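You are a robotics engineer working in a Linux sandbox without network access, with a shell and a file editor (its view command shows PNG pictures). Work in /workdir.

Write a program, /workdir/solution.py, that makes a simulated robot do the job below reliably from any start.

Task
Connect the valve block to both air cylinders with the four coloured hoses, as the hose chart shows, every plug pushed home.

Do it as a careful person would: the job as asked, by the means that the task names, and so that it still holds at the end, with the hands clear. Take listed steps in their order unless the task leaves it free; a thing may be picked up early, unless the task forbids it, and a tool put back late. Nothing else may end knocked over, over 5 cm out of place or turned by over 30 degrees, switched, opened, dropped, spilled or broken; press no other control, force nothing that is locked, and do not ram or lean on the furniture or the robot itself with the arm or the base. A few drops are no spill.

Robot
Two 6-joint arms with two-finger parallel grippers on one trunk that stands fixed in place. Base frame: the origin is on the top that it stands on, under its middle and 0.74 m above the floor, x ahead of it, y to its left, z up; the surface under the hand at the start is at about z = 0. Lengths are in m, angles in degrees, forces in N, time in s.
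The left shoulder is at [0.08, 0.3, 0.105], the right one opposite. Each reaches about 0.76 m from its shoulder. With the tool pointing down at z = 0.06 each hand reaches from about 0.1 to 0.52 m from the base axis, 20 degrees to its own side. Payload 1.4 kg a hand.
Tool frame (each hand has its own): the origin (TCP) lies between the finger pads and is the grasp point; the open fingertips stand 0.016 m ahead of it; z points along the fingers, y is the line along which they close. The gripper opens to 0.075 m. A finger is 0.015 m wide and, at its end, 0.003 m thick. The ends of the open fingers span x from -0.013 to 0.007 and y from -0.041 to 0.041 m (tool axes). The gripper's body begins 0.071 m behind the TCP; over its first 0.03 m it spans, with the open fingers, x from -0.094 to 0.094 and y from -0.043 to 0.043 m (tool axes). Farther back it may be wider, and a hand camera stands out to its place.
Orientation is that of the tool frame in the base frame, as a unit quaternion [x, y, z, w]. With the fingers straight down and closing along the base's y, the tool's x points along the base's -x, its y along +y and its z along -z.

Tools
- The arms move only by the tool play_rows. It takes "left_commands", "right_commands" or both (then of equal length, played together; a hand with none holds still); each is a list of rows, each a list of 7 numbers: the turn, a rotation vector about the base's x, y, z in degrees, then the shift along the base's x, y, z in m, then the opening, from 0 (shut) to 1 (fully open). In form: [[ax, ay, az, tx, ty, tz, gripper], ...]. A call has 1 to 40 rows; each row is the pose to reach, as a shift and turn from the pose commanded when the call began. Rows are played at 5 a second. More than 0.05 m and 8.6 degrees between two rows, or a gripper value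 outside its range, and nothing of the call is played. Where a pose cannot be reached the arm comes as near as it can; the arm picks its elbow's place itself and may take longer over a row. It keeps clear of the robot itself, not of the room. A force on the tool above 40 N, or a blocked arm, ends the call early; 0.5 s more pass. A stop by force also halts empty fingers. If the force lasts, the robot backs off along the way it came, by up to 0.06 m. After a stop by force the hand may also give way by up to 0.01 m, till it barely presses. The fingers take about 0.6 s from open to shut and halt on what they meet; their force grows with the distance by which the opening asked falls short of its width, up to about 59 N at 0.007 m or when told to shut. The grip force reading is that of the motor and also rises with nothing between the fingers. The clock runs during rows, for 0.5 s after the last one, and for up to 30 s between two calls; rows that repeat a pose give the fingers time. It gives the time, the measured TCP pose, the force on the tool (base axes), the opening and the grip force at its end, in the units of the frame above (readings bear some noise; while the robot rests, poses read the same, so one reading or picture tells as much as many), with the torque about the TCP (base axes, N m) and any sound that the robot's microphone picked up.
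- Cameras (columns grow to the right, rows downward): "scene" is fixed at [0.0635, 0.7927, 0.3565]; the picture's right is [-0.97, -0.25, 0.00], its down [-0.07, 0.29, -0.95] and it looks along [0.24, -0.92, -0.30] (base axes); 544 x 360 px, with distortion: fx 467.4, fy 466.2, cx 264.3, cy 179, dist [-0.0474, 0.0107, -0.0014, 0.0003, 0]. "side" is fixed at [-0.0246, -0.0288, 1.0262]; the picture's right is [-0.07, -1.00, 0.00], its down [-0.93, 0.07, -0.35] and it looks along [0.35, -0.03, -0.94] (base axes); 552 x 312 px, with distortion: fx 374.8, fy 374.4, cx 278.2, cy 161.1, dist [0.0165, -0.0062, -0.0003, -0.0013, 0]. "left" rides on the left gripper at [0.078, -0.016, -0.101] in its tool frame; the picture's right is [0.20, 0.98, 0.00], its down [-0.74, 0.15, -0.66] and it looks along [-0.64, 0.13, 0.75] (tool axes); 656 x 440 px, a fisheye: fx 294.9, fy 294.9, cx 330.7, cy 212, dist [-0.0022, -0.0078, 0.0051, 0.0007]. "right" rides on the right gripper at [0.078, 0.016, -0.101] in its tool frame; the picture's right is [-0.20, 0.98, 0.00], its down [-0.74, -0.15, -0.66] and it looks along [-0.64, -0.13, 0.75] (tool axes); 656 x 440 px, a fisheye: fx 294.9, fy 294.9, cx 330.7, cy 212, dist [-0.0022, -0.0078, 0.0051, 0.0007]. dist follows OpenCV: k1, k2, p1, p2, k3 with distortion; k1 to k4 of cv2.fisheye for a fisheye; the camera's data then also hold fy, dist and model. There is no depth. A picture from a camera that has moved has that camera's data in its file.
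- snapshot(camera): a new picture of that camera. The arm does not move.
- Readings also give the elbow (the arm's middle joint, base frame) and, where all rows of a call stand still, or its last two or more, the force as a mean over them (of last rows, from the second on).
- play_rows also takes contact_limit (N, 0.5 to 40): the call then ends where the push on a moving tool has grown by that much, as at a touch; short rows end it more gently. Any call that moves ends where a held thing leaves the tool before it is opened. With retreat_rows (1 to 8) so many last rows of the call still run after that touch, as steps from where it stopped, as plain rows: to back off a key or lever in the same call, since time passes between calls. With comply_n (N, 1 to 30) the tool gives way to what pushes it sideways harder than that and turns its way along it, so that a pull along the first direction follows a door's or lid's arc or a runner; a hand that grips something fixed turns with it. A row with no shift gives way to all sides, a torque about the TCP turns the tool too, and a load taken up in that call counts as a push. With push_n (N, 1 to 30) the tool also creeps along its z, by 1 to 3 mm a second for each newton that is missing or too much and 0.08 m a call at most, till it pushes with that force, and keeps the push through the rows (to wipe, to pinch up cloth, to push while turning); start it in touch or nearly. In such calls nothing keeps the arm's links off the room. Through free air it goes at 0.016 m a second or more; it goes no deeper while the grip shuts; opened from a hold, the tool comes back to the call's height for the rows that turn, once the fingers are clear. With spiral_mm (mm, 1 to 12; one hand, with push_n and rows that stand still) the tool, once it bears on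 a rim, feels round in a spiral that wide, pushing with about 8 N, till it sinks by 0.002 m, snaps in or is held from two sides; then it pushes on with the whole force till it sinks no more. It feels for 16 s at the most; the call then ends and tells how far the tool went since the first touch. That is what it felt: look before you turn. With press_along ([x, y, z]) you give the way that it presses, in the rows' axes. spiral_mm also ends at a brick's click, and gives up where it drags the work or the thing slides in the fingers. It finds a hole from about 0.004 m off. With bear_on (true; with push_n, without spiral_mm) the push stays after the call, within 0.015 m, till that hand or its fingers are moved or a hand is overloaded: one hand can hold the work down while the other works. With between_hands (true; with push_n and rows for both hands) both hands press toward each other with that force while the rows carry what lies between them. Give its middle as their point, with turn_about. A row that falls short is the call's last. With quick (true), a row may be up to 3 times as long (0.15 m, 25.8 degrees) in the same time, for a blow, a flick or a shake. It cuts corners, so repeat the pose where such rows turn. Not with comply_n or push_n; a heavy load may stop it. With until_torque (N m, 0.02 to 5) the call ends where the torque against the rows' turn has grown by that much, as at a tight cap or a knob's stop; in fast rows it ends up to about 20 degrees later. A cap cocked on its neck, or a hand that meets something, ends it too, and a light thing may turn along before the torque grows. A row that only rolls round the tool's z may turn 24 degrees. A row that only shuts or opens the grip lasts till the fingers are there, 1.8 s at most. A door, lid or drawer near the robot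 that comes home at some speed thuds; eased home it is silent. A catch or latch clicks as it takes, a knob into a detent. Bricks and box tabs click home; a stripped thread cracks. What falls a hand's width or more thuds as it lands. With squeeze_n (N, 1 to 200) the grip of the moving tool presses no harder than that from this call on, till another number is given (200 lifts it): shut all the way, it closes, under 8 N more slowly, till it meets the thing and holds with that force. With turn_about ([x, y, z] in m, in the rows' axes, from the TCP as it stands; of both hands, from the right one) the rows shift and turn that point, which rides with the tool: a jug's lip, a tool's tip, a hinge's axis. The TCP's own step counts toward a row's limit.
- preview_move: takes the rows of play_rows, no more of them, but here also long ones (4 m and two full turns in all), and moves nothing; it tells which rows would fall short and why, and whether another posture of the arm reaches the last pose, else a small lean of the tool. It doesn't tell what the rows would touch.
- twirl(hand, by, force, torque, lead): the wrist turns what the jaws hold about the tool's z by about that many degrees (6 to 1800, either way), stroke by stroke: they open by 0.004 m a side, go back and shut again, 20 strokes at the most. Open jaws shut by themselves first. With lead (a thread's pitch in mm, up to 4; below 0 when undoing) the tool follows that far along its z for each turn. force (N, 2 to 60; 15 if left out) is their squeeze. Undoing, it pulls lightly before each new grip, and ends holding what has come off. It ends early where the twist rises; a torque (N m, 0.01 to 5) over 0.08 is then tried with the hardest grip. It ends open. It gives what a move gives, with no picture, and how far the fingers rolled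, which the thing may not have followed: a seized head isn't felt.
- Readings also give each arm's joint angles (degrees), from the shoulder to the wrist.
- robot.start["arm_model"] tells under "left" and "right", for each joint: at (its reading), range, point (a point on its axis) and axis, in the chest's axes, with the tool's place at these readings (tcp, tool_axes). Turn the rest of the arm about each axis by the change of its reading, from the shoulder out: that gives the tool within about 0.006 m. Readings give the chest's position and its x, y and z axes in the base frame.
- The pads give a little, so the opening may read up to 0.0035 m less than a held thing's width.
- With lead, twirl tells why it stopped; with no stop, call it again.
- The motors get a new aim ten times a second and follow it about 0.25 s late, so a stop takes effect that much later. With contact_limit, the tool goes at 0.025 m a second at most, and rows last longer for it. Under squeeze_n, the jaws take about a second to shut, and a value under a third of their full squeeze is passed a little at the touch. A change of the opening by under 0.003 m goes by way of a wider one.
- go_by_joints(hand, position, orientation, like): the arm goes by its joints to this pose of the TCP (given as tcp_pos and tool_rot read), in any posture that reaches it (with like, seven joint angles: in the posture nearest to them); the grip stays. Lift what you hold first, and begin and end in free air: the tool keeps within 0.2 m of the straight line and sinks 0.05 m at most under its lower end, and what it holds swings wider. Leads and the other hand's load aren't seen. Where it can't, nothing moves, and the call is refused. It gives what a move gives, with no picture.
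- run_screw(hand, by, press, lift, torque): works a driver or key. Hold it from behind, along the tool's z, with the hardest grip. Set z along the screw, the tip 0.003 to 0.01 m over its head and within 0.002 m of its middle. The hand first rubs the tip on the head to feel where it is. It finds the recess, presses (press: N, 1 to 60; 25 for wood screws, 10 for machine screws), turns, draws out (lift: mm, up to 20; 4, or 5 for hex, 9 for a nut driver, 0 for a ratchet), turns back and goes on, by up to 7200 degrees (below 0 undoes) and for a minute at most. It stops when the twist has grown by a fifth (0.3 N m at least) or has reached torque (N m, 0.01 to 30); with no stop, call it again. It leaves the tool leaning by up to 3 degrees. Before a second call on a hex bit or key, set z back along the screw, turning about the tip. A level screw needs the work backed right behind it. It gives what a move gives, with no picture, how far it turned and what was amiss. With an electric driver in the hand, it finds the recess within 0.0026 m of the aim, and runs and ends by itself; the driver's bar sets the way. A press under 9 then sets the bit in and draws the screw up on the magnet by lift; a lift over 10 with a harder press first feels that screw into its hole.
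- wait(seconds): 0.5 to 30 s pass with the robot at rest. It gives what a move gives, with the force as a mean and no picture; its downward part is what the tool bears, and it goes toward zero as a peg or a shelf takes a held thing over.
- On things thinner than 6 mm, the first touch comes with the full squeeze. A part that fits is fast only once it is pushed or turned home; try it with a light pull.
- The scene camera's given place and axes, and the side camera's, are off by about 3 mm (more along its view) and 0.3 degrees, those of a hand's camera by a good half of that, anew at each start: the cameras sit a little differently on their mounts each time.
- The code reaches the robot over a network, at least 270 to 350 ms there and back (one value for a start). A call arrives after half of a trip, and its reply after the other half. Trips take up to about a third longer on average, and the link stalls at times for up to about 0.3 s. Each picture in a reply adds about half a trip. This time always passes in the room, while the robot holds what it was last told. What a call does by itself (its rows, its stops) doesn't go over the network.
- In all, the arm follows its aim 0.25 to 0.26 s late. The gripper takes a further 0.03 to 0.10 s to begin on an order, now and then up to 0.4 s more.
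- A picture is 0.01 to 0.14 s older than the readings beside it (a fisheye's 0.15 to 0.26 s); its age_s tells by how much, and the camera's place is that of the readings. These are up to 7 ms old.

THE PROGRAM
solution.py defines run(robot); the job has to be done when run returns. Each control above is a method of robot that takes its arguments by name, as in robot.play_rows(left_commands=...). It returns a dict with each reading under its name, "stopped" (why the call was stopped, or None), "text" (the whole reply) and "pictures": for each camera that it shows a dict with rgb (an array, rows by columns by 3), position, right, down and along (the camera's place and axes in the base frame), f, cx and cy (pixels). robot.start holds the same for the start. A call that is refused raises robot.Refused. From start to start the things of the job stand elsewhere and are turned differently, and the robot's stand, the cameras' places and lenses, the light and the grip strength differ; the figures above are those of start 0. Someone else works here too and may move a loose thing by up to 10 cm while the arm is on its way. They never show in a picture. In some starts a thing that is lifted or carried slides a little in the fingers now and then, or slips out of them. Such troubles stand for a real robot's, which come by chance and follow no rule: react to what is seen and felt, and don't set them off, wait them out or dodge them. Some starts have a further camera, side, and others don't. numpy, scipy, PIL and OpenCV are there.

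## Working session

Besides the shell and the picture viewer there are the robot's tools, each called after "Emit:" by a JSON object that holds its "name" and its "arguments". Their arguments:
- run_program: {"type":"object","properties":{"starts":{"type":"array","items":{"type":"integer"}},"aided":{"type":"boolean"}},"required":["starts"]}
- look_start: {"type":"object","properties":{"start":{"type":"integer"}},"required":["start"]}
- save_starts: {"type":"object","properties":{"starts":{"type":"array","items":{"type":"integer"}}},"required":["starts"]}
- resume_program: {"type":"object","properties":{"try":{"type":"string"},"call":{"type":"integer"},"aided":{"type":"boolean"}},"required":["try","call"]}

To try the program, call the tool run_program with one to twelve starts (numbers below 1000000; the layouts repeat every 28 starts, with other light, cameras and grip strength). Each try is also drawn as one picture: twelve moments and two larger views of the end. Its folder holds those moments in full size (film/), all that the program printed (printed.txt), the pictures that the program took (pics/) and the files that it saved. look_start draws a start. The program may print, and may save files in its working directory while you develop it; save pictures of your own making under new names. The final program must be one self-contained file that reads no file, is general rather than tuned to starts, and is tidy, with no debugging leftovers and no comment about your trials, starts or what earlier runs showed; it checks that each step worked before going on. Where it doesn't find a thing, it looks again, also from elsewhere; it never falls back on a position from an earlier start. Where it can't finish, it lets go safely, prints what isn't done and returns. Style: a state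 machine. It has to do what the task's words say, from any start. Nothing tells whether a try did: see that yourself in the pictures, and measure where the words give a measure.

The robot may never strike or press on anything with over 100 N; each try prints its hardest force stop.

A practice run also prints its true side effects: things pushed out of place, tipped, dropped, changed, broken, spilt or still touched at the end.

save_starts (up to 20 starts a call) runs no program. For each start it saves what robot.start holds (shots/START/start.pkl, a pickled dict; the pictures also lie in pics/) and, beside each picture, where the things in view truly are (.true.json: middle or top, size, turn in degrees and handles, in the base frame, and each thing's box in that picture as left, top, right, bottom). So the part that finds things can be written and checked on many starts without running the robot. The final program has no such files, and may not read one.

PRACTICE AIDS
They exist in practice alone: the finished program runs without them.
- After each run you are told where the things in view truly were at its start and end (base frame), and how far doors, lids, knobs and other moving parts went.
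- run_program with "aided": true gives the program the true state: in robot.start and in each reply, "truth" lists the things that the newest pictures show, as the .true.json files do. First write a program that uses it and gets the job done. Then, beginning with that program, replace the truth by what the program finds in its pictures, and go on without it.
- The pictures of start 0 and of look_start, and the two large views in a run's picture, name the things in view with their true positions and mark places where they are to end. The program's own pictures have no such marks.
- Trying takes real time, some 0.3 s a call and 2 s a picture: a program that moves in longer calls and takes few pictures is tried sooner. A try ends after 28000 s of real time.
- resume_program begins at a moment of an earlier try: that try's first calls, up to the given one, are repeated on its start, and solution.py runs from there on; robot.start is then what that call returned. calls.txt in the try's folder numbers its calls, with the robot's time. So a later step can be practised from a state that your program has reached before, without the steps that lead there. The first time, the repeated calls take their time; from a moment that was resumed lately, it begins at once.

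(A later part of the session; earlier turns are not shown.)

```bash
    def depth_in_port(self, view, port, colour):
        """How deep a plug of this colour sits in a port, or None if none is seen there."""
        share, pose = PlugModel(colour, view, view.camera.inverse() @ in_port(port, HOME_DEPTH - 0.003)).fit_in_port()
        self.note("port", port, share, (view.camera @ pose).apply(X * TIP_END) - port_mouth(port))
        return (view.camera @ pose).apply(X * TIP_END)[0] if share > 0.45 else None

    def note(self, *things):
        pass

    # Moving.

    def to_base_pose(self, place, yaw, lean, opening=GRASP_OPENING):
        sign = 1 if self.arm.side == "left" else -1
        goal = Pose(tool_turn(sign * yaw * DEG, lean * DEG), np.multiply(place, [1, sign, 1]))
        self.arm.swing(self.arm.chain.solve(goal, self.arm.chain.home), opening)

    def use(self, arm):
        if arm is not self.arm:
            self.to_base_pose(*self.PARK)
            self.arm = arm

    def tool_for(self, plug_pose):
        """The tool's pose that puts the held plug at this pose."""
        return plug_pose @ (self.arm.mount @ self.held).inverse()

    def held_tip(self):
        return (self.arm.mount @ self.held).apply(X * TIP_END)

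    def carry(self, *tools, speed=0.1, **options):
        """Moves the held plug, and checks that it is still held and that nothing holds it back."""
        self.arm.move(*tools, speed=speed, **options)
        self.check_grip()
        if self.arm.reply["stopped"] or np.linalg.norm(self.arm.tool.p - tools[-1].p) > 0.015:
            self.note("held back", self.arm.tool.p - tools[-1].p)
            raise Lost

    def check_grip(self):
        if not self.errand.grasp.on_hose and self.arm.opening < 0.011:
            self.note("slipped", self.arm.opening)
            raise Lost

    def fail(self):
        self.planner.failures.append((self.errand.plug.colour, self.errand.plug.place, self.errand.grasp))

    # The states.

    def find_plate(self):
        for arm in self.arms.values():
            self.use(arm)
            for pose in self.PLATE_LOOKS:
                self.to_base_pose(*pose, FULL_OPENING)
                view, read_camera = arm.snapshot(), arm.read_tool @ arm.nominal_mount
                fit = self.plate.search(view, read_camera)
                if fit.share > 0.78 and fit.count > 100:
                    break
            else:
                return State.FINISH
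            if arm.side == SIDES[0]:
                self.calibration.place_plate(read_camera @ fit.camera.inverse())
            camera, _, covariance = self.calibration.predict(arm)
            self.calibration.correct(arm, self.plate.refine(view, fit.camera, camera, np.linalg.inv(covariance), ()))
            for pose in self.TABLE_LOOKS[0]:
                self.to_base_pose(*pose)
                self.look_at_table()
        return State.READ_CHART

    def read_chart(self):
        self.chart = {"red": "1B", "blue": "2A", "yellow": "3D", "black": "4C"}
        return State.SURVEY

    def survey_table(self):
        pass

    def hover(self):
        """Looks at the plug from just above, as it may have been moved."""
        errand = self.errand
        self.use(errand.arm)
        self.arm.swing(self.arm.joints(errand.grasp.tool(errand.plug.pose).at_height(self.HOVER_Z), self.arm.chain.home),
                       FULL_OPENING / 2)
        plugs = [plug for plug in self.look_at_table().plugs() if plug.colour == errand.plug.colour
                 and np.linalg.norm(plug.place - errand.plug.place) < 0.02]
        plug = max(plugs, key=lambda p: p.score, default=None)
        self.note("hover", plug and (plug.place, plug.yaw / DEG, plug.score))
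        if plug is None or not self.planner.can_go(self.arm, errand.grasp.tool(plug.pose), self.plugged):
            self.fail()
            return State.SURVEY
        if abs(wrap(plug.yaw - errand.plug.yaw)) > 25 * DEG:
            return State.SURVEY
        errand.plug = plug
        return State.GRASP

    def grasp(self):
        """Comes down shut and opens right over the plug, so that no other hose gets between the fingers."""
        arm, grasp, plug = self.arm, self.errand.grasp, self.errand.plug
        tool = grasp.tool(plug.pose)
        above = tool.shifted(Z * (0.008 if grasp.on_hose else 0.018))
        arm.move(tool.at_height(0.08), opening=0.0)
        arm.move(above)
        arm.grip(GRASP_OPENING)
        self.look()
        arm.settle(above, np.array([0.002, 0.002, 0.004]), 2)
        arm.move(tool.shifted(-Z * 0.0015), speed=0.04, free=False)
        self.survey.age(plug.colour)
        self.note("down", arm.tool.p - tool.p)
        if arm.tool.p[2] - tool.p[2] > 0.0065:
            raise Lost
        arm.grip(0.0)
        self.note("grip", arm.opening)
        if not (0.0015 < arm.opening < 0.007 if grasp.on_hose else 0.012 < arm.opening < 0.0152):
            raise Lost
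        view = self.look()
        between = arm.tool.p + (plug.place - arm.tool.p) @ tool.R[:, 1] * -tool.R[:, 1] * 0
        centre = plug.place - (plug.place - arm.tool.p) @ arm.tool.R[:, 1] * arm.tool.R[:, 1]
        yaw = np.arctan2(-arm.tool.R[0, 1], arm.tool.R[1, 1]) + np.pi * grasp.reverse
        self.held = view.camera.inverse() @ plug_pose(np.r_[centre[:2], SLEEVE_RADIUS + 0.001], yaw)
        if self.errand.port:
            share, self.held = PlugModel(plug.colour, view, self.held).fit_held((0.1, 3, 1), (0.004, 0.002, 0.0007))
            self.note("first fit", share, (arm.mount @ self.held).p, np.degrees((view.camera @ self.held).R[2, 0]))
        return State.LIFT

    def lift(self):
        """Draws the plug back from under whatever lies over its tip, and lifts it."""
        plug, tool = self.errand.plug, self.arm.tool
        back = -0.02 * heading(plug.yaw)
        back[0] -= max(0.0, plug.pose.apply(X * TIP_END)[0] + back[0] + 0.012)
        self.carry(tool.shifted(back + Z * 0.005), tool.shifted(back).at_height(self.CARRY_Z), free=False)
        return State.ALIGN if self.errand.port else State.LAY_DOWN

    def lay_down(self):
        errand = self.errand
        if errand.spot is None:
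            port = errand.port
            partners = [partner for _, their_port, partner in self.planner.jobs(errand.plug.colour)]
            spots = self.planner.spots(errand.plug, port, None, True)
            errand.spot = self.planner.laying(self.arm, errand.plug, errand.grasp, spots)[1]
            if errand.spot is None:
                raise OutOfReach
            self.carry(self.arm.tool.shifted(-X * 0.015), speed=0.05, free=False)
        tool = errand.grasp.tool(errand.spot)
        self.carry(self.arm.tool.at_height(self.CARRY_Z), tool.at_height(self.CARRY_Z))
        self.arm.move(tool.shifted(Z * 0.001), speed=0.06, free=False)
        self.errand = None
        return State.LET_GO

    def align(self):
        port = self.errand.port
        above = self.tool_for(in_port(port, -0.02).shifted(Z * 0.028))
        self.carry(self.arm.tool.at_height(max(above.p[2], self.CARRY_Z)), above)
        seen = self.look_at_plug()
        home = self.tool_for(in_port(port, HOME_DEPTH))
        if not seen or not self.planner.can_go(self.arm, home, self.plugged):
            self.note("bad hold", seen)
            return State.LAY_DOWN
        self.carry(self.tool_for(in_port(port, -0.016)), self.tool_for(in_port(port, -0.01)), speed=0.06)
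        self.look_at_plug()
        return State.ENTER

    def enter(self):
        """Feels for the bore with a light push; where the tip meets the rim, it looks and tries beside."""
        arm, port = self.arm, self.errand.port
        for aim in self.AIMS:
            shift = np.r_[0, aim] / 1000
            near = self.tool_for(in_port(port, -0.004).shifted(shift))
            self.carry(near, speed=0.02)
            arm.settle(near, np.array([0.002, 0.0007, 0.0007]))
            arm.move(near.shifted(X * 0.006), speed=0.015, free=False, rest=0)
            arm.press(near.shifted(X * 0.008), self.held_tip(), X, [1.5, 3, 4.5, 6, 7.5, 9, 10])
            self.check_grip()
            tip = arm.tool.apply(self.held_tip()) - port_mouth(port)
            self.note("probe", aim, tip)
            if tip[0] > 0.0068 and np.linalg.norm(tip[1:]) < 0.007:
                return State.PUSH_HOME
            view = self.look(learn=False)
            tip = (view.camera @ self.held).apply(X * TIP_END)
            self.note("missed", tip - port_mouth(port))
            if view.anchored and abs(tip[0]) < 0.004:
                ray = unit(tip - view.camera.p)
                self.held = self.held.shifted(-0.7 * tip[0] / ray[0] * ray @ view.camera.R)
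            arm.press(near, self.held_tip(), X, [6, 2, 0], rest=0)
            self.carry(near.shifted(-X * 0.006), speed=0.03, free=False)
            self.look_at_plug()
        return State.LAY_DOWN

    def push_home(self):
        """Pushes until the plug is deep enough, and tries it with a light pull."""
        arm, port, tip = self.arm, self.errand.port, self.held_tip()
        shift = np.clip(arm.tool.apply(tip) - port_mouth(port), -0.002, 0.002) * [0, 1, 1]
        home = self.tool_for(in_port(port, HOME_DEPTH).shifted(shift))
        for force in (14, 17, 20):
            arm.press(home, tip, X, [10, force - 2, force, force, force, force])
            deepest = arm.tool.apply(tip)[0]
            self.note("push", force, deepest, "snap" in arm.reply["text"])
            if deepest > HOME_DEPTH + 0.0035 or "snap" in arm.reply["text"]:
                break
        arm.press(home, tip, X, [10, 6, 2, -2, -5, -8, -8, -8])
        self.check_grip()
        pulled = arm.tool.apply(tip)[0]
        self.note("pull", pulled)
        view = self.look(learn=False); self.note("pull cam", (view.camera @ self.held).apply(X * TIP_END) - port_mouth(port))
        if pulled > HOME_DEPTH - 0.0045:
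            arm.press(home, tip, X, [-4, 0, 3, 3, 0])
            return State.RELEASE
        self.errand.pushes = getattr(self.errand, "pushes", 0) + 1
        self.carry(self.tool_for(in_port(port, -0.012)), speed=0.03, free=False)
        self.look_at_plug()
        return State.ENTER if self.errand.pushes < 3 else State.LAY_DOWN

    def release(self):
        arm, port, colour = self.arm, self.errand.port, self.errand.plug.colour
        arm.grip(GRASP_OPENING)
        self.plugged[port], self.errand, self.held = colour, None, None
        arm.move(arm.tool.shifted([-0.003, 0, 0.03]), speed=0.06, free=False)
        self.depth_in_port(self.look(), port, colour)
        return State.LET_GO

    def let_go(self):
        """Lowers what may still be held, opens the fingers and takes the hand up."""
        arm = self.arm
        if self.errand:
            self.fail()
            self.survey.age(self.errand.plug.colour)
            if arm.aim == 0 and arm.opening > 0.0015 and arm.tool.p[2] > 0.03:
                back = arm.tool.shifted(-X * max(0.0, arm.tool.p[0] + 0.09))
                arm.move(back, back.at_height(0.024), speed=0.06, free=False)
        if arm.aim < GRASP_OPENING:
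            arm.grip(GRASP_OPENING)
        self.errand = self.held = None
        arm.move(arm.tool.shifted(-X * 0.005).at_height(max(arm.tool.p[2], self.CLEAR_Z)), free=False)
        return State.SURVEY

    def inspect(self):
        return State.FINISH

    def finish(self):
        self.to_base_pose(*self.PARK)
        for colour, ports in self.chart.items():
            for port in self.free_ports(colour):
                print(f"Not done: the {colour} hose is not plugged into port {port}.")


def run(robot):
    Job(robot).run()
E
python3 - <<'E'
s=open('/workdir/src/g_job.py').read()
s=s.replace("    SURVEY = auto()\n","    PLAN = auto()\n").replace("State.SURVEY","State.PLAN")
s=s.replace('''    def survey_table(self):
        pass
''','''    def plan(self):
        """Looks over the table, from more places while plugs are missing, and picks the next errand."""
        if len(self.plugged) == len(PORT_Y):
            return State.INSPECT
        self.errands += 1
        if self.errands > self.MOST_ERRANDS:
            return State.FINISH
        first = self.arm
        other = next(arm for arm in self.arms.values() if arm is not first)
        for arm, poses in ((first, 0), (other, 0), (other, 1), (first, 1)):
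            if not self.all_plugs_known():
                self.use(arm)
                for pose in self.TABLE_LOOKS[poses]:
                    self.to_base_pose(*pose)
                    self.look_at_table()
        self.errand = self.planner.choose()
        return State.HOVER if self.errand else State.FINISH
''')
s=s.replace('''        between = arm.tool.p + (plug.place - arm.tool.p) @ tool.R[:, 1] * -tool.R[:, 1] * 0
''','')
s=s.replace('''            partners = [partner for _, their_port, partner in self.planner.jobs(errand.plug.colour)]
''','')
open('/workdir/src/g_job.py','w').write(s)
s=open('/workdir/src/d_plug.py').read()
s=s.replace('''        self.place, self.yaw = pose.p, yaw_of(pose)
''','''        self.place, self.yaw = pose.p, yaw_of(pose)
        self.sharpness = 0.0
''')
open('/workdir/src/d_plug.py','w').write(s)

s=open('/workdir/dev/hooks.py').read()
a=s.index('_anchor=Job.anchor'); b=s.index('def save()')
s=s[:a]+'''_anchor=Job.anchor
def anchor(s,view,*a,**k):
    arm=s.arm; _anchor(s,view,*a,**k); d=view.fit.camera.step_from(view.prediction[0])
    big=np.linalg.norm(d[3:])>0.002 or not view.anchored
    print('    look' if not big else '  LOOK',len(LOG),arm.side[0],view.fit.count,round(view.fit.share,2),dg(d[:3]).round(1),mm(d[3:]))
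    LOG.append(dict(side=arm.side,pic=s.robot.pic,mount=view.mount,opening=view.opening,camera=view.camera,anchored=view.anchored,q=arm.q.copy(),truth=s.robot.truth,plate=s.calibration.plate(),tool=arm.tool,call=s.robot.n,tag=getattr(s,'tag',None),held=s.held,plugged=dict(s.plugged),colour=s.errand and s.errand.plug.colour))
    return view
Job.anchor=anchor
def fmt(x):
    if isinstance(x,np.ndarray): return str(mm(x).tolist()) if len(x)!=6 else str(dg(x[:3]).round(1).tolist()+mm(x[3:]).tolist())
    if isinstance(x,(float,np.floating)): return '%.1fmm'%(x*1000) if abs(x)<0.05 else '%.2f'%x
    if isinstance(x,tuple): return '('+' '.join(map(fmt,x))+')'
    return str(x)
Job.note=lambda s,*t: print('  ',*map(fmt,t))
def pl(p): return '%s(%d,%d,%d|%.2f)'%(p.colour[:3],p.place[0]*1e3,p.place[1]*1e3,p.yaw/DEG,p.score)
_choose=Planner.choose
def choose(s):
    t=time.process_time(); e=_choose(s); j=s.job
    print('PLUGS',''.join(j.plugged),*map(pl,j.loose_plugs()))
    if e: print('DO',e.arm.side,pl(e.plug),'%d/%d/%d'%(e.grasp.lean,e.grasp.back*1e3,e.grasp.reverse),'->',e.port or (mm(e.spot.p[:2]).tolist(),round(yaw_of(e.spot)/DEG)),'call',j.robot.n,'look',len(LOG),'t',round(j.arm.reply['t']),'cpu',round(time.process_time()-t,1))
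    return e
Planner.choose=choose
for _st in State:
    def _wrap(f,name):
        def g(s):
            s.tag=name
            if name=='plan' and getattr(s,'ck',None): checkpoint(s,'%s_%d'%(s.ck,s.robot.n))
            try: return f(s)
            except (Lost,OutOfReach) as e: print('  EXC',name,type(e).__name__); raise
        return g
    setattr(Job,_st.name.lower(),_wrap(getattr(Job,_st.name.lower()),_st.name.lower()))
'''+s[b:]
s=s.replace("if 'joints allow' not in l and","if 'joints allow' not in l and 'stops so far' not in l and 'heard: snap' not in l and")
open('/workdir/dev/hooks.py','w').write(s)
E
cat > solution.py <<'E'
import sys; sys.path.insert(0,'/workdir/dev')
from hooks import *
def run(robot):
    robot=Spy(robot); job=Job(robot)
    try: job.run()
    finally: save(); say(''.join(sorted(job.plugged)),job.errands)
E
bash dev/build.sh; cd dev; cat > offplan.py <<'E'
# offline: planner on the logged survey views
from data import *
import types
S=pickle.load(open('set.pkl','rb'))
for k in map(int,sys.argv[1:]):
    L=[e for e in S if int(e['run'].split('start')[1])%28==k and e['tag'] in('survey','find')]
    robot=types.SimpleNamespace(start=start_of(L[0]['run']),n=0); job=Job(robot); job.read_chart(); job.calibration.place_plate(L[-1]['plate'])
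    t=time.time()
    for e in L: job.survey.add(Table(mkview(e),{}))
    t1=time.time(); e=job.planner.choose()
    say(k,round((t1-t)/len(L),2),round(time.time()-t1,1),len(job.loose_plugs()),e.arm.side,pl(e.plug),e.grasp,e.port or mm(e.spot.p), int((job.survey.tall*job.survey.tall_seen).sum()))
E
python3 offplan.py 0 1 2 4 6 11 21 25; rm -f dbg.txt
```

```text
0 0.39 0.4 8 right bla(-50,-29,-3|0.58) Grasp(lean=20, back=0.004, reverse=False) 4 3966
1 0.38 0.6 8 right bla(-65,-31,-12|0.65) Grasp(lean=20, back=0.004, reverse=False) C 4899
2 0.36 0.4 8 right bla(-106,-25,-9|0.91) Grasp(lean=20, back=0.004, reverse=False) 4 5281
4 0.36 0.4 7 right bla(-78,-87,17|0.82) Grasp(lean=20, back=0.004, reverse=False) C 9047
6 0.42 0.4 8 right bla(-84,-120,-22|0.81) Grasp(lean=20, back=0.004, reverse=False) C 5044
11 0.4 3.8 8 left blu(-115,92,0|0.86) Grasp(lean=20, back=0.004, reverse=False) A 4742
21 0.44 0.7 8 right bla(-65,-69,10|0.58) Grasp(lean=20, back=0.004, reverse=False) C 4959
25 0.39 0.9 8 right bla(-62,-27,-9|0.72) Grasp(lean=20, back=0.004, reverse=False) C 5057
```

Emit:
{"name": "run_program", "arguments": {"starts": [0,1,2,3], "aided": true}}

```text
start 0: the program ran to its end; ended at 581 s after 263 calls; force stops 0; side effects: none; picture: runs/019_start0/film.png
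truly, at the start (base frame, m): yellow air hose middle [0.218, 0.183, 0.003]; yellow hose plug middle [0.329, 0.164, 0.008], turned -121.0 degrees; yellow hose plug middle [0.288, 0.095, 0.008], turned -121.0 degrees; blue air hose middle [0.285, -0.012, 0.003]; blue hose plug middle [0.398, -0.003, 0.008], turned -106.0 degrees; blue hose plug middle [0.376, -0.08, 0.008], turned -106.0 degrees; black air hose middle [0.304, -0.148, 0.003]; black hose plug middle [0.414, -0.12, 0.008], turned -97.0 degrees; black hose plug middle [0.405, -0.199, 0.008], turned -97.0 degrees; red air hose middle [0.191, -0.303, 0.003]; red hose plug middle [0.281, -0.235, 0.008], turned -74.0 degrees; red hose plug middle [0.303, -0.312, 0.008], turned -74.0 degrees; small yellow cylinder middle [0.36, 0.285, 0.035], turned -83.0 degrees; small yellow cylinder middle [0.435, 0.375, 0.035], turned -88.0 degrees; small yellow cylinder middle [0.34, 0.375, 0.035], turned -93.0 degrees; small yellow cylinder middle [0.265, 0.285, 0.035], turned -96.0 degrees
truly, at the end (base frame, m): yellow air hose middle [0.211, -0.008, 0.003]; yellow hose plug middle [0.295, 0.111, 0.008], turned -45.0 degrees; yellow hose plug middle [0.311, -0.097, 0.008], turned -107.0 degrees; blue air hose middle [0.356, 0.032, 0.018]; blue hose plug middle [0.448, 0.135, 0.036], turned -90.0 degrees; blue hose plug middle [0.448, -0.072, 0.036], turned -90.0 degrees; black air hose middle [0.344, -0.189, 0.018]; black hose plug middle [0.448, -0.144, 0.036], turned -90.0 degrees; black hose plug middle [0.448, -0.235, 0.036], turned -90.0 degrees; red air hose middle [0.343, 0.009, 0.018]; red hose plug middle [0.447, 0.055, 0.036], turned -90.0 degrees; red hose plug middle [0.445, -0.036, 0.036], turned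 -90.0 degrees; small yellow cylinder middle [0.245, 0.375, 0.035], turned -86.0 degrees; small yellow cylinder middle [0.265, 0.285, 0.035], turned -96.0 degrees; small yellow cylinder middle [0.34, 0.375, 0.035], turned -93.0 degrees; small yellow cylinder middle [0.36, 0.285, 0.035], turned -83.0 degrees
Not done: the yellow hose is not plugged into port 3.
Not done: the yellow hose is not plugged into port D.
124ABC 9

start 1: the program ran to its end; ended at 746 s after 337 calls; force stops 0; side effects: none; picture: runs/019_start1/film.png
truly, at the start (base frame, m): yellow air hose middle [0.175, 0.202, 0.003]; yellow hose plug middle [0.279, 0.245, 0.008], turned -88.0 degrees; yellow hose plug middle [0.281, 0.165, 0.008], turned -88.0 degrees; blue air hose middle [0.156, -0.039, 0.003]; blue hose plug middle [0.261, 0.004, 0.008], turned -89.0 degrees; blue hose plug middle [0.262, -0.079, 0.008], turned -90.0 degrees; black air hose middle [0.246, 0.036, 0.003]; black hose plug middle [0.357, 0.057, 0.008], turned -100.0 degrees; black hose plug middle [0.343, -0.022, 0.008], turned -100.0 degrees; red air hose middle [0.17, -0.218, 0.003]; red hose plug middle [0.254, -0.142, 0.008], turned -69.0 degrees; red hose plug middle [0.283, -0.217, 0.008], turned -69.0 degrees; small yellow cylinder middle [0.31, 0.385, 0.035], turned -83.0 degrees; small yellow cylinder middle [0.385, 0.475, 0.035], turned -88.0 degrees; small yellow cylinder middle [0.215, 0.385, 0.035], turned -96.0 degrees; small yellow cylinder middle [0.29, 0.475, 0.035], turned -93.0 degrees
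truly, at the end (base frame, m): yellow air hose middle [0.305, -0.11, 0.024]; yellow hose plug middle [0.398, -0.008, 0.036], turned -90.0 degrees; yellow hose plug middle [0.398, -0.215, 0.036], turned -90.0 degrees; blue air hose middle [0.314, 0.111, 0.024]; blue hose plug middle [0.397, 0.235, 0.036], turned -90.0 degrees; blue hose plug middle [0.398, 0.028, 0.036], turned -90.0 degrees; black air hose middle [0.313, -0.047, 0.025]; black hose plug middle [0.398, -0.044, 0.036], turned -91.0 degrees; black hose plug middle [0.398, -0.135, 0.036], turned -91.0 degrees; red air hose middle [0.295, 0.107, 0.016]; red hose plug middle [0.398, 0.155, 0.036], turned -90.0 degrees; red hose plug middle [0.398, 0.064, 0.036], turned -90.0 degrees; small yellow cylinder middle [0.215, 0.385, 0.035], turned -96.0 degrees; small yellow cylinder middle [0.31, 0.385, 0.035], turned -83.0 degrees; small yellow cylinder middle [0.195, 0.475, 0.035], turned -86.0 degrees; small yellow cylinder middle [0.29, 0.475, 0.035], turned -93.0 degrees
1234ABCD 13

start 2: the program ran to its end; ended at 1254 s after 648 calls; force stops 0; side effects: none; picture: runs/019_start2/film.png
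truly, at the start (base frame, m): yellow air hose middle [0.261, 0.265, 0.003]; yellow hose plug middle [0.363, 0.312, 0.008], turned -86.0 degrees; yellow hose plug middle [0.369, 0.232, 0.008], turned -86.0 degrees; blue air hose middle [0.218, 0.085, 0.003]; blue hose plug middle [0.315, 0.142, 0.008], turned -80.0 degrees; blue hose plug middle [0.329, 0.064, 0.008], turned -80.0 degrees; black air hose middle [0.193, -0.041, 0.003]; black hose plug middle [0.303, -0.016, 0.008], turned -98.0 degrees; black hose plug middle [0.291, -0.095, 0.008], turned -98.0 degrees; red air hose middle [0.179, -0.26, 0.003]; red hose plug middle [0.236, -0.163, 0.008], turned -51.0 degrees; red hose plug middle [0.286, -0.225, 0.008], turned -51.0 degrees; small yellow cylinder middle [0.31, 0.385, 0.035], turned -83.0 degrees; small yellow cylinder middle [0.385, 0.475, 0.035], turned -88.0 degrees; small yellow cylinder middle [0.215, 0.385, 0.035], turned -96.0 degrees; small yellow cylinder middle [0.29, 0.475, 0.035], turned -93.0 degrees
truly, at the end (base frame, m): yellow air hose middle [0.261, 0.265, 0.003]; yellow hose plug middle [0.363, 0.312, 0.008], turned -86.0 degrees; yellow hose plug middle [0.369, 0.232, 0.008], turned -86.0 degrees; blue air hose middle [0.306, 0.131, 0.018]; blue hose plug middle [0.398, 0.235, 0.036], turned -91.0 degrees; blue hose plug middle [0.398, 0.028, 0.036], turned -89.0 degrees; black air hose middle [0.294, -0.089, 0.018]; black hose plug middle [0.398, -0.044, 0.036], turned -90.0 degrees; black hose plug middle [0.398, -0.135, 0.036], turned -90.0 degrees; red air hose middle [0.175, -0.266, 0.003]; red hose plug middle [0.225, -0.171, 0.008], turned -52.0 degrees; red hose plug middle [0.286, -0.225, 0.008], turned -51.0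 degrees; small yellow cylinder middle [0.215, 0.385, 0.035], turned -96.0 degrees; small yellow cylinder middle [0.31, 0.385, 0.035], turned -83.0 degrees; small yellow cylinder middle [0.195, 0.475, 0.035], turned -86.0 degrees; small yellow cylinder middle [0.29, 0.475, 0.035], turned -93.0 degrees
Not done: the red hose is not plugged into port B.
Not done: the red hose is not plugged into port 1.
Not done: the yellow hose is not plugged into port 3.
Not done: the yellow hose is not plugged into port D.
24AC 46

start 3: the program ran to its end; ended at 1109 s after 542 calls; force stops 0; side effects: none; picture: runs/019_start3/film.png
truly, at the start (base frame, m): yellow air hose middle [0.176, 0.265, 0.003]; yellow hose plug middle [0.289, 0.273, 0.008], turned -107.0 degrees; yellow hose plug middle [0.266, 0.197, 0.008], turned -107.0 degrees; blue air hose middle [0.199, 0.099, 0.003]; blue hose plug middle [0.308, 0.121, 0.008], turned -99.0 degrees; blue hose plug middle [0.297, 0.034, 0.008], turned -104.0 degrees; black air hose middle [0.252, 0.021, 0.004]; black hose plug middle [0.362, 0.039, 0.007], turned -105.0 degrees; black hose plug middle [0.348, -0.041, 0.007], turned -100.0 degrees; red air hose middle [0.226, -0.27, 0.003]; red hose plug middle [0.306, -0.191, 0.008], turned -66.0 degrees; red hose plug middle [0.338, -0.264, 0.008], turned -66.0 degrees; small yellow cylinder middle [0.31, 0.385, 0.035], turned -83.0 degrees; small yellow cylinder middle [0.385, 0.475, 0.035], turned -88.0 degrees; small yellow cylinder middle [0.215, 0.385, 0.035], turned -96.0 degrees; small yellow cylinder middle [0.29, 0.475, 0.035], turned -93.0 degrees
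truly, at the end (base frame, m): yellow air hose middle [0.305, -0.113, 0.022]; yellow hose plug middle [0.398, -0.008, 0.036], turned -90.0 degrees; yellow hose plug middle [0.398, -0.215, 0.036], turned -90.0 degrees; blue air hose middle [0.306, 0.132, 0.018]; blue hose plug middle [0.397, 0.235, 0.036], turned -90.0 degrees; blue hose plug middle [0.397, 0.028, 0.036], turned -90.0 degrees; black air hose middle [0.294, -0.09, 0.017]; black hose plug middle [0.398, -0.044, 0.036], turned -90.0 degrees; black hose plug middle [0.397, -0.135, 0.036], turned -90.0 degrees; red air hose middle [0.295, 0.111, 0.018]; red hose plug middle [0.398, 0.155, 0.036], turned -90.0 degrees; red hose plug middle [0.398, 0.064, 0.036], turned -90.0 degrees; small yellow cylinder middle [0.215, 0.385, 0.035], turned -96.0 degrees; small yellow cylinder middle [0.31, 0.385, 0.035], turned -83.0 degrees; small yellow cylinder middle [0.195, 0.475, 0.035], turned -86.0 degrees; small yellow cylinder middle [0.29, 0.475, 0.035], turned -93.0 degrees
1234ABCD 14
```

```bash
cd /workdir; cat > dev/lg.sh <<'E'
#!/bin/bash
# compact log: one line per errand
grep -v "^    look\|^   held [0-9.]* \[" /workdir/runs/$1/dbg.txt | sed -E 's/^ +/ /; s/, /,/g; s/ +/ /g; s/\.0([],m ])/\1/g; s/mm//g' | cut -c1-${2:-170} | awk '/^(PLUGS|DO)/{printf "\n"} {printf "%s;", $0}'; echo
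E
chmod +x dev/lg.sh; dev/lg.sh 019_start0
```

```text
 LOOK 0 l 201 0.82 [-0.9 -0.6 0.1] [-8. 0.3 -0.2];
PLUGS red(-176,-146,14|0.89) red(-153,-223,13|0.84) blu(-58,87,-18|0.70) blu(-82,12,-13|0.88) yel(-130,257,-30|0.94) yel(-172,189,-31|0.96) bla(-44,-29,-8|0.73) bla(-52,-;
DO right bla(-44,-29,-8|0.73) 20/4/0 -> 4 call 14 look 4 t 45 cpu 0.4; LOOK 4 r 280 0.96 [0.1 0.2 0.3] [ 0. -1.2 2. ]; hover ([-45.6,-29.1,7.5] -5.54 0.90); down [0.7,-0.5,-1.1]; grip 13.2; first fit 0.90 [3.5,-0.2,8.9] -1.12; probe (0 0.30) [10.5,-0.6,0.7]; push 14 16.7 True; pull 8.8; LOOK 9 r 245 0.88 [ 0.2 -0.6 -0.2] [2.9 0.2 0. ]; pull cam [12.5,0,-0.4]; port 4 0.88 [13.4,-0.2,1.4];
PLUGS 4 red(-176,-146,14|0.88) red(-153,-223,14|0.87) blu(-60,89,-12|0.91) blu(-81,12,-14|0.89) yel(-129,259,-31|0.83) yel(-171,191,-29|0.95) bla(-51,-111,3|0.75);
DO right bla(-51,-111,3|0.75) 20/4/0 -> C call 46 look 13 t 108 cpu 0.1; hover ([-53.6,-111.9,7.5] 2.44 0.83); down [-0.1,-0.7,-1.1]; grip 13.8; first fit 0.90 [2,-0.7,9] -0.91; probe (0 0.30) [10.7,-0.6,0.7]; push 14 17 True; pull 9.1; LOOK 18 r 147 0.8 [-0. -0.1 -0.1] [3.8 0. 1.2]; pull cam [13.1,-0.3,-0.8]; port C 0.94 [13.4,0.1,1.4];
PLUGS 4C red(-176,-146,14|0.88) red(-153,-223,14|0.87) blu(-64,90,-17|0.87) blu(-83,12,-17|0.79) yel(-129,259,-31|0.83) yel(-171,191,-29|0.95);
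DO right blu(-83,12,-17|0.79) 20/4/0 -> 2 call 71 look 20 t 156 cpu 0.4; hover ([-83.2,11.5,7.5] -15.56 0.93); down [1.1,0.3,-0.3]; grip 13.5; first fit 0.81 [3.4,-0.5,8.9] -1.16; probe (0 0.30) [10.4,-0.8,0.2]; push 14 16.8 True; pull 9.1; LOOK 25 r 240 0.86 [ 0.1 -0.9 -0.3] [ 2.5 0.5 -0.9]; pull cam [12.7,-0.1,-0.5]; port 2 0.87 [13.4,0.2,2];
PLUGS 4C2 red(-176,-146,17|0.89) red(-153,-223,14|0.90) blu(-53,94,2|0.83) yel(-130,259,-31|0.83) yel(-172,191,-30|0.96);
DO left blu(-53,94,2|0.83) 20/4/0 -> A call 100 look 29 t 215 cpu 0.1; LOOK 29 l 211 0.93 [-0.4 0. -0.1] [1.9 1.3 2.5]; hover ([-55.9,93.5,7.5] 0.14 0.86); down [0.5,0.3,-0.7]; grip 13.6; first fit 0.81 [2.9,0.3,9.8] -1.49; probe (0 0.30) [10.4,0.9,0.1]; push 14 16.3 True; pull 9; LOOK 34 l 105 0.8 [-0.1 -0.6 0.5] [ 2.8 -1.2 -0.3]; pull cam [12.5,0.2,-0.3]; port A 0.74 [13.1,0.2,0.9];
PLUGS 4C2A red(-176,-146,17|0.89) red(-153,-223,14|0.90) yel(-133,260,-29|0.78) yel(-172,191,-30|0.96);
DO right red(-176,-146,17|0.89) 20/4/0 -> ([-110,60],0) call 126 look 36 t 273 cpu 2.3; hover ([-176.6,-146.1,7.5] 17.50 0.90); down [0.8,-0.5,-0]; grip 13.3;
PLUGS 4C2A red(-105,62,23|0.94) red(-159,-177,-59|0.82) yel(-129,260,-31|0.82) yel(-171,191,-30|0.97);
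DO right red(-159,-177,-59|0.82) 20/4/0 -> 1 call 145 look 41 t 323 cpu 2.4; hover ([-161.7,-177.7,7.5] -60.03 0.96); down [0.8,-0.8,-0.2]; grip 13.5; first fit 1.00 [2.2,-0.9,9.7] 2.60; probe (0 0.30) [4.8,0.6,3.2]; LOOK 46 r 229 0.87 [0.1 0.5 0.3] [-2.9 0.3 0.2]; missed [1.2,1.7,2.2]; probe (0 0.30) [12.1,-1.1,-0.6]; push 14 16 False; pull 7.5; LOOK 48 r 217 0.82 [ 0.1 -0.8 -0.2] [ 2.5 0.7 -0.9]; pull cam [11.1,-0.3,-1.4]; port 1 0.79 [9.4,-0.1,-1.2];
PLUGS 4C2A1 red(-110,74,0|0.95) yel(-129,260,-31|0.82) yel(-171,191,-30|0.97);
DO left red(-110,74,0|0.95) 20/4/0 -> B call 187 look 52 t 409 cpu 0.2; hover ([-110.7,70.1,7.5] -5.23 1.00); down [-0.8,-1.3,0.5]; grip 13.4; first fit 0.79 [-6.8,1.6,11.6] 7.02; probe (0 0.30) [9.2,-0.8,2.7]; push 14 11 False; ## 208 458.1 stopped in row 7 (left hand): the arm was blocked; the coanded pose is now the measured one ['stopped in row 7 (left hand): the arm was blocked; the coanded; push 17 -3.9 False; ## 209 460.8 stopped in row 9 (left hand): the arm was blocked; the coanded pose is now the measured one ['stopped in row 9 (left hand): the arm was blocked; the coanded; push 20 -7.8 False; pull -11.8; pull cam [-10.8,1.9,-2.9]; held back [17.7,-5.1,-5.9]; EXC push_home Lost;
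PLUGS 4C2A1 red(-56,134,2|0.76) yel(-130,258,-32|0.96) yel(-171,189,-32|0.96);
DO left red(-56,134,2|0.76) 20/4/0 -> B call 219 look 60 t 485 cpu 0.1; hover ([-59.6,135.5,7.5] 7.59 0.80); down [-0.4,-0,-0.5]; grip 13.3; first fit 0.84 [3.3,0.5,9.2] -2.24; probe (0 0.30) [11.5,1,-0.5]; push 14 17.6 True; pull 9.1; LOOK 65 l 110 0.75 [-0.4 -0. 0. ] [4. 0.7 0.1]; pull cam [13.2,1,-1.3]; port B 0.93 [13,-0.3,1.9];
PLUGS 4C2A1B yel(-130,258,-31|0.85) yel(-171,189,-32|0.96);
DO left yel(-171,189,-32|0.96) 20/4/0 -> ([-160,-30],0) call 249 look 67 t 542 cpu 0.7; hover ([-169.7,187.4,7.5] -30.96 0.93); down [-0.2,-0.3,-0.3]; grip 13.6; EXC let_go OutOfReach;
```

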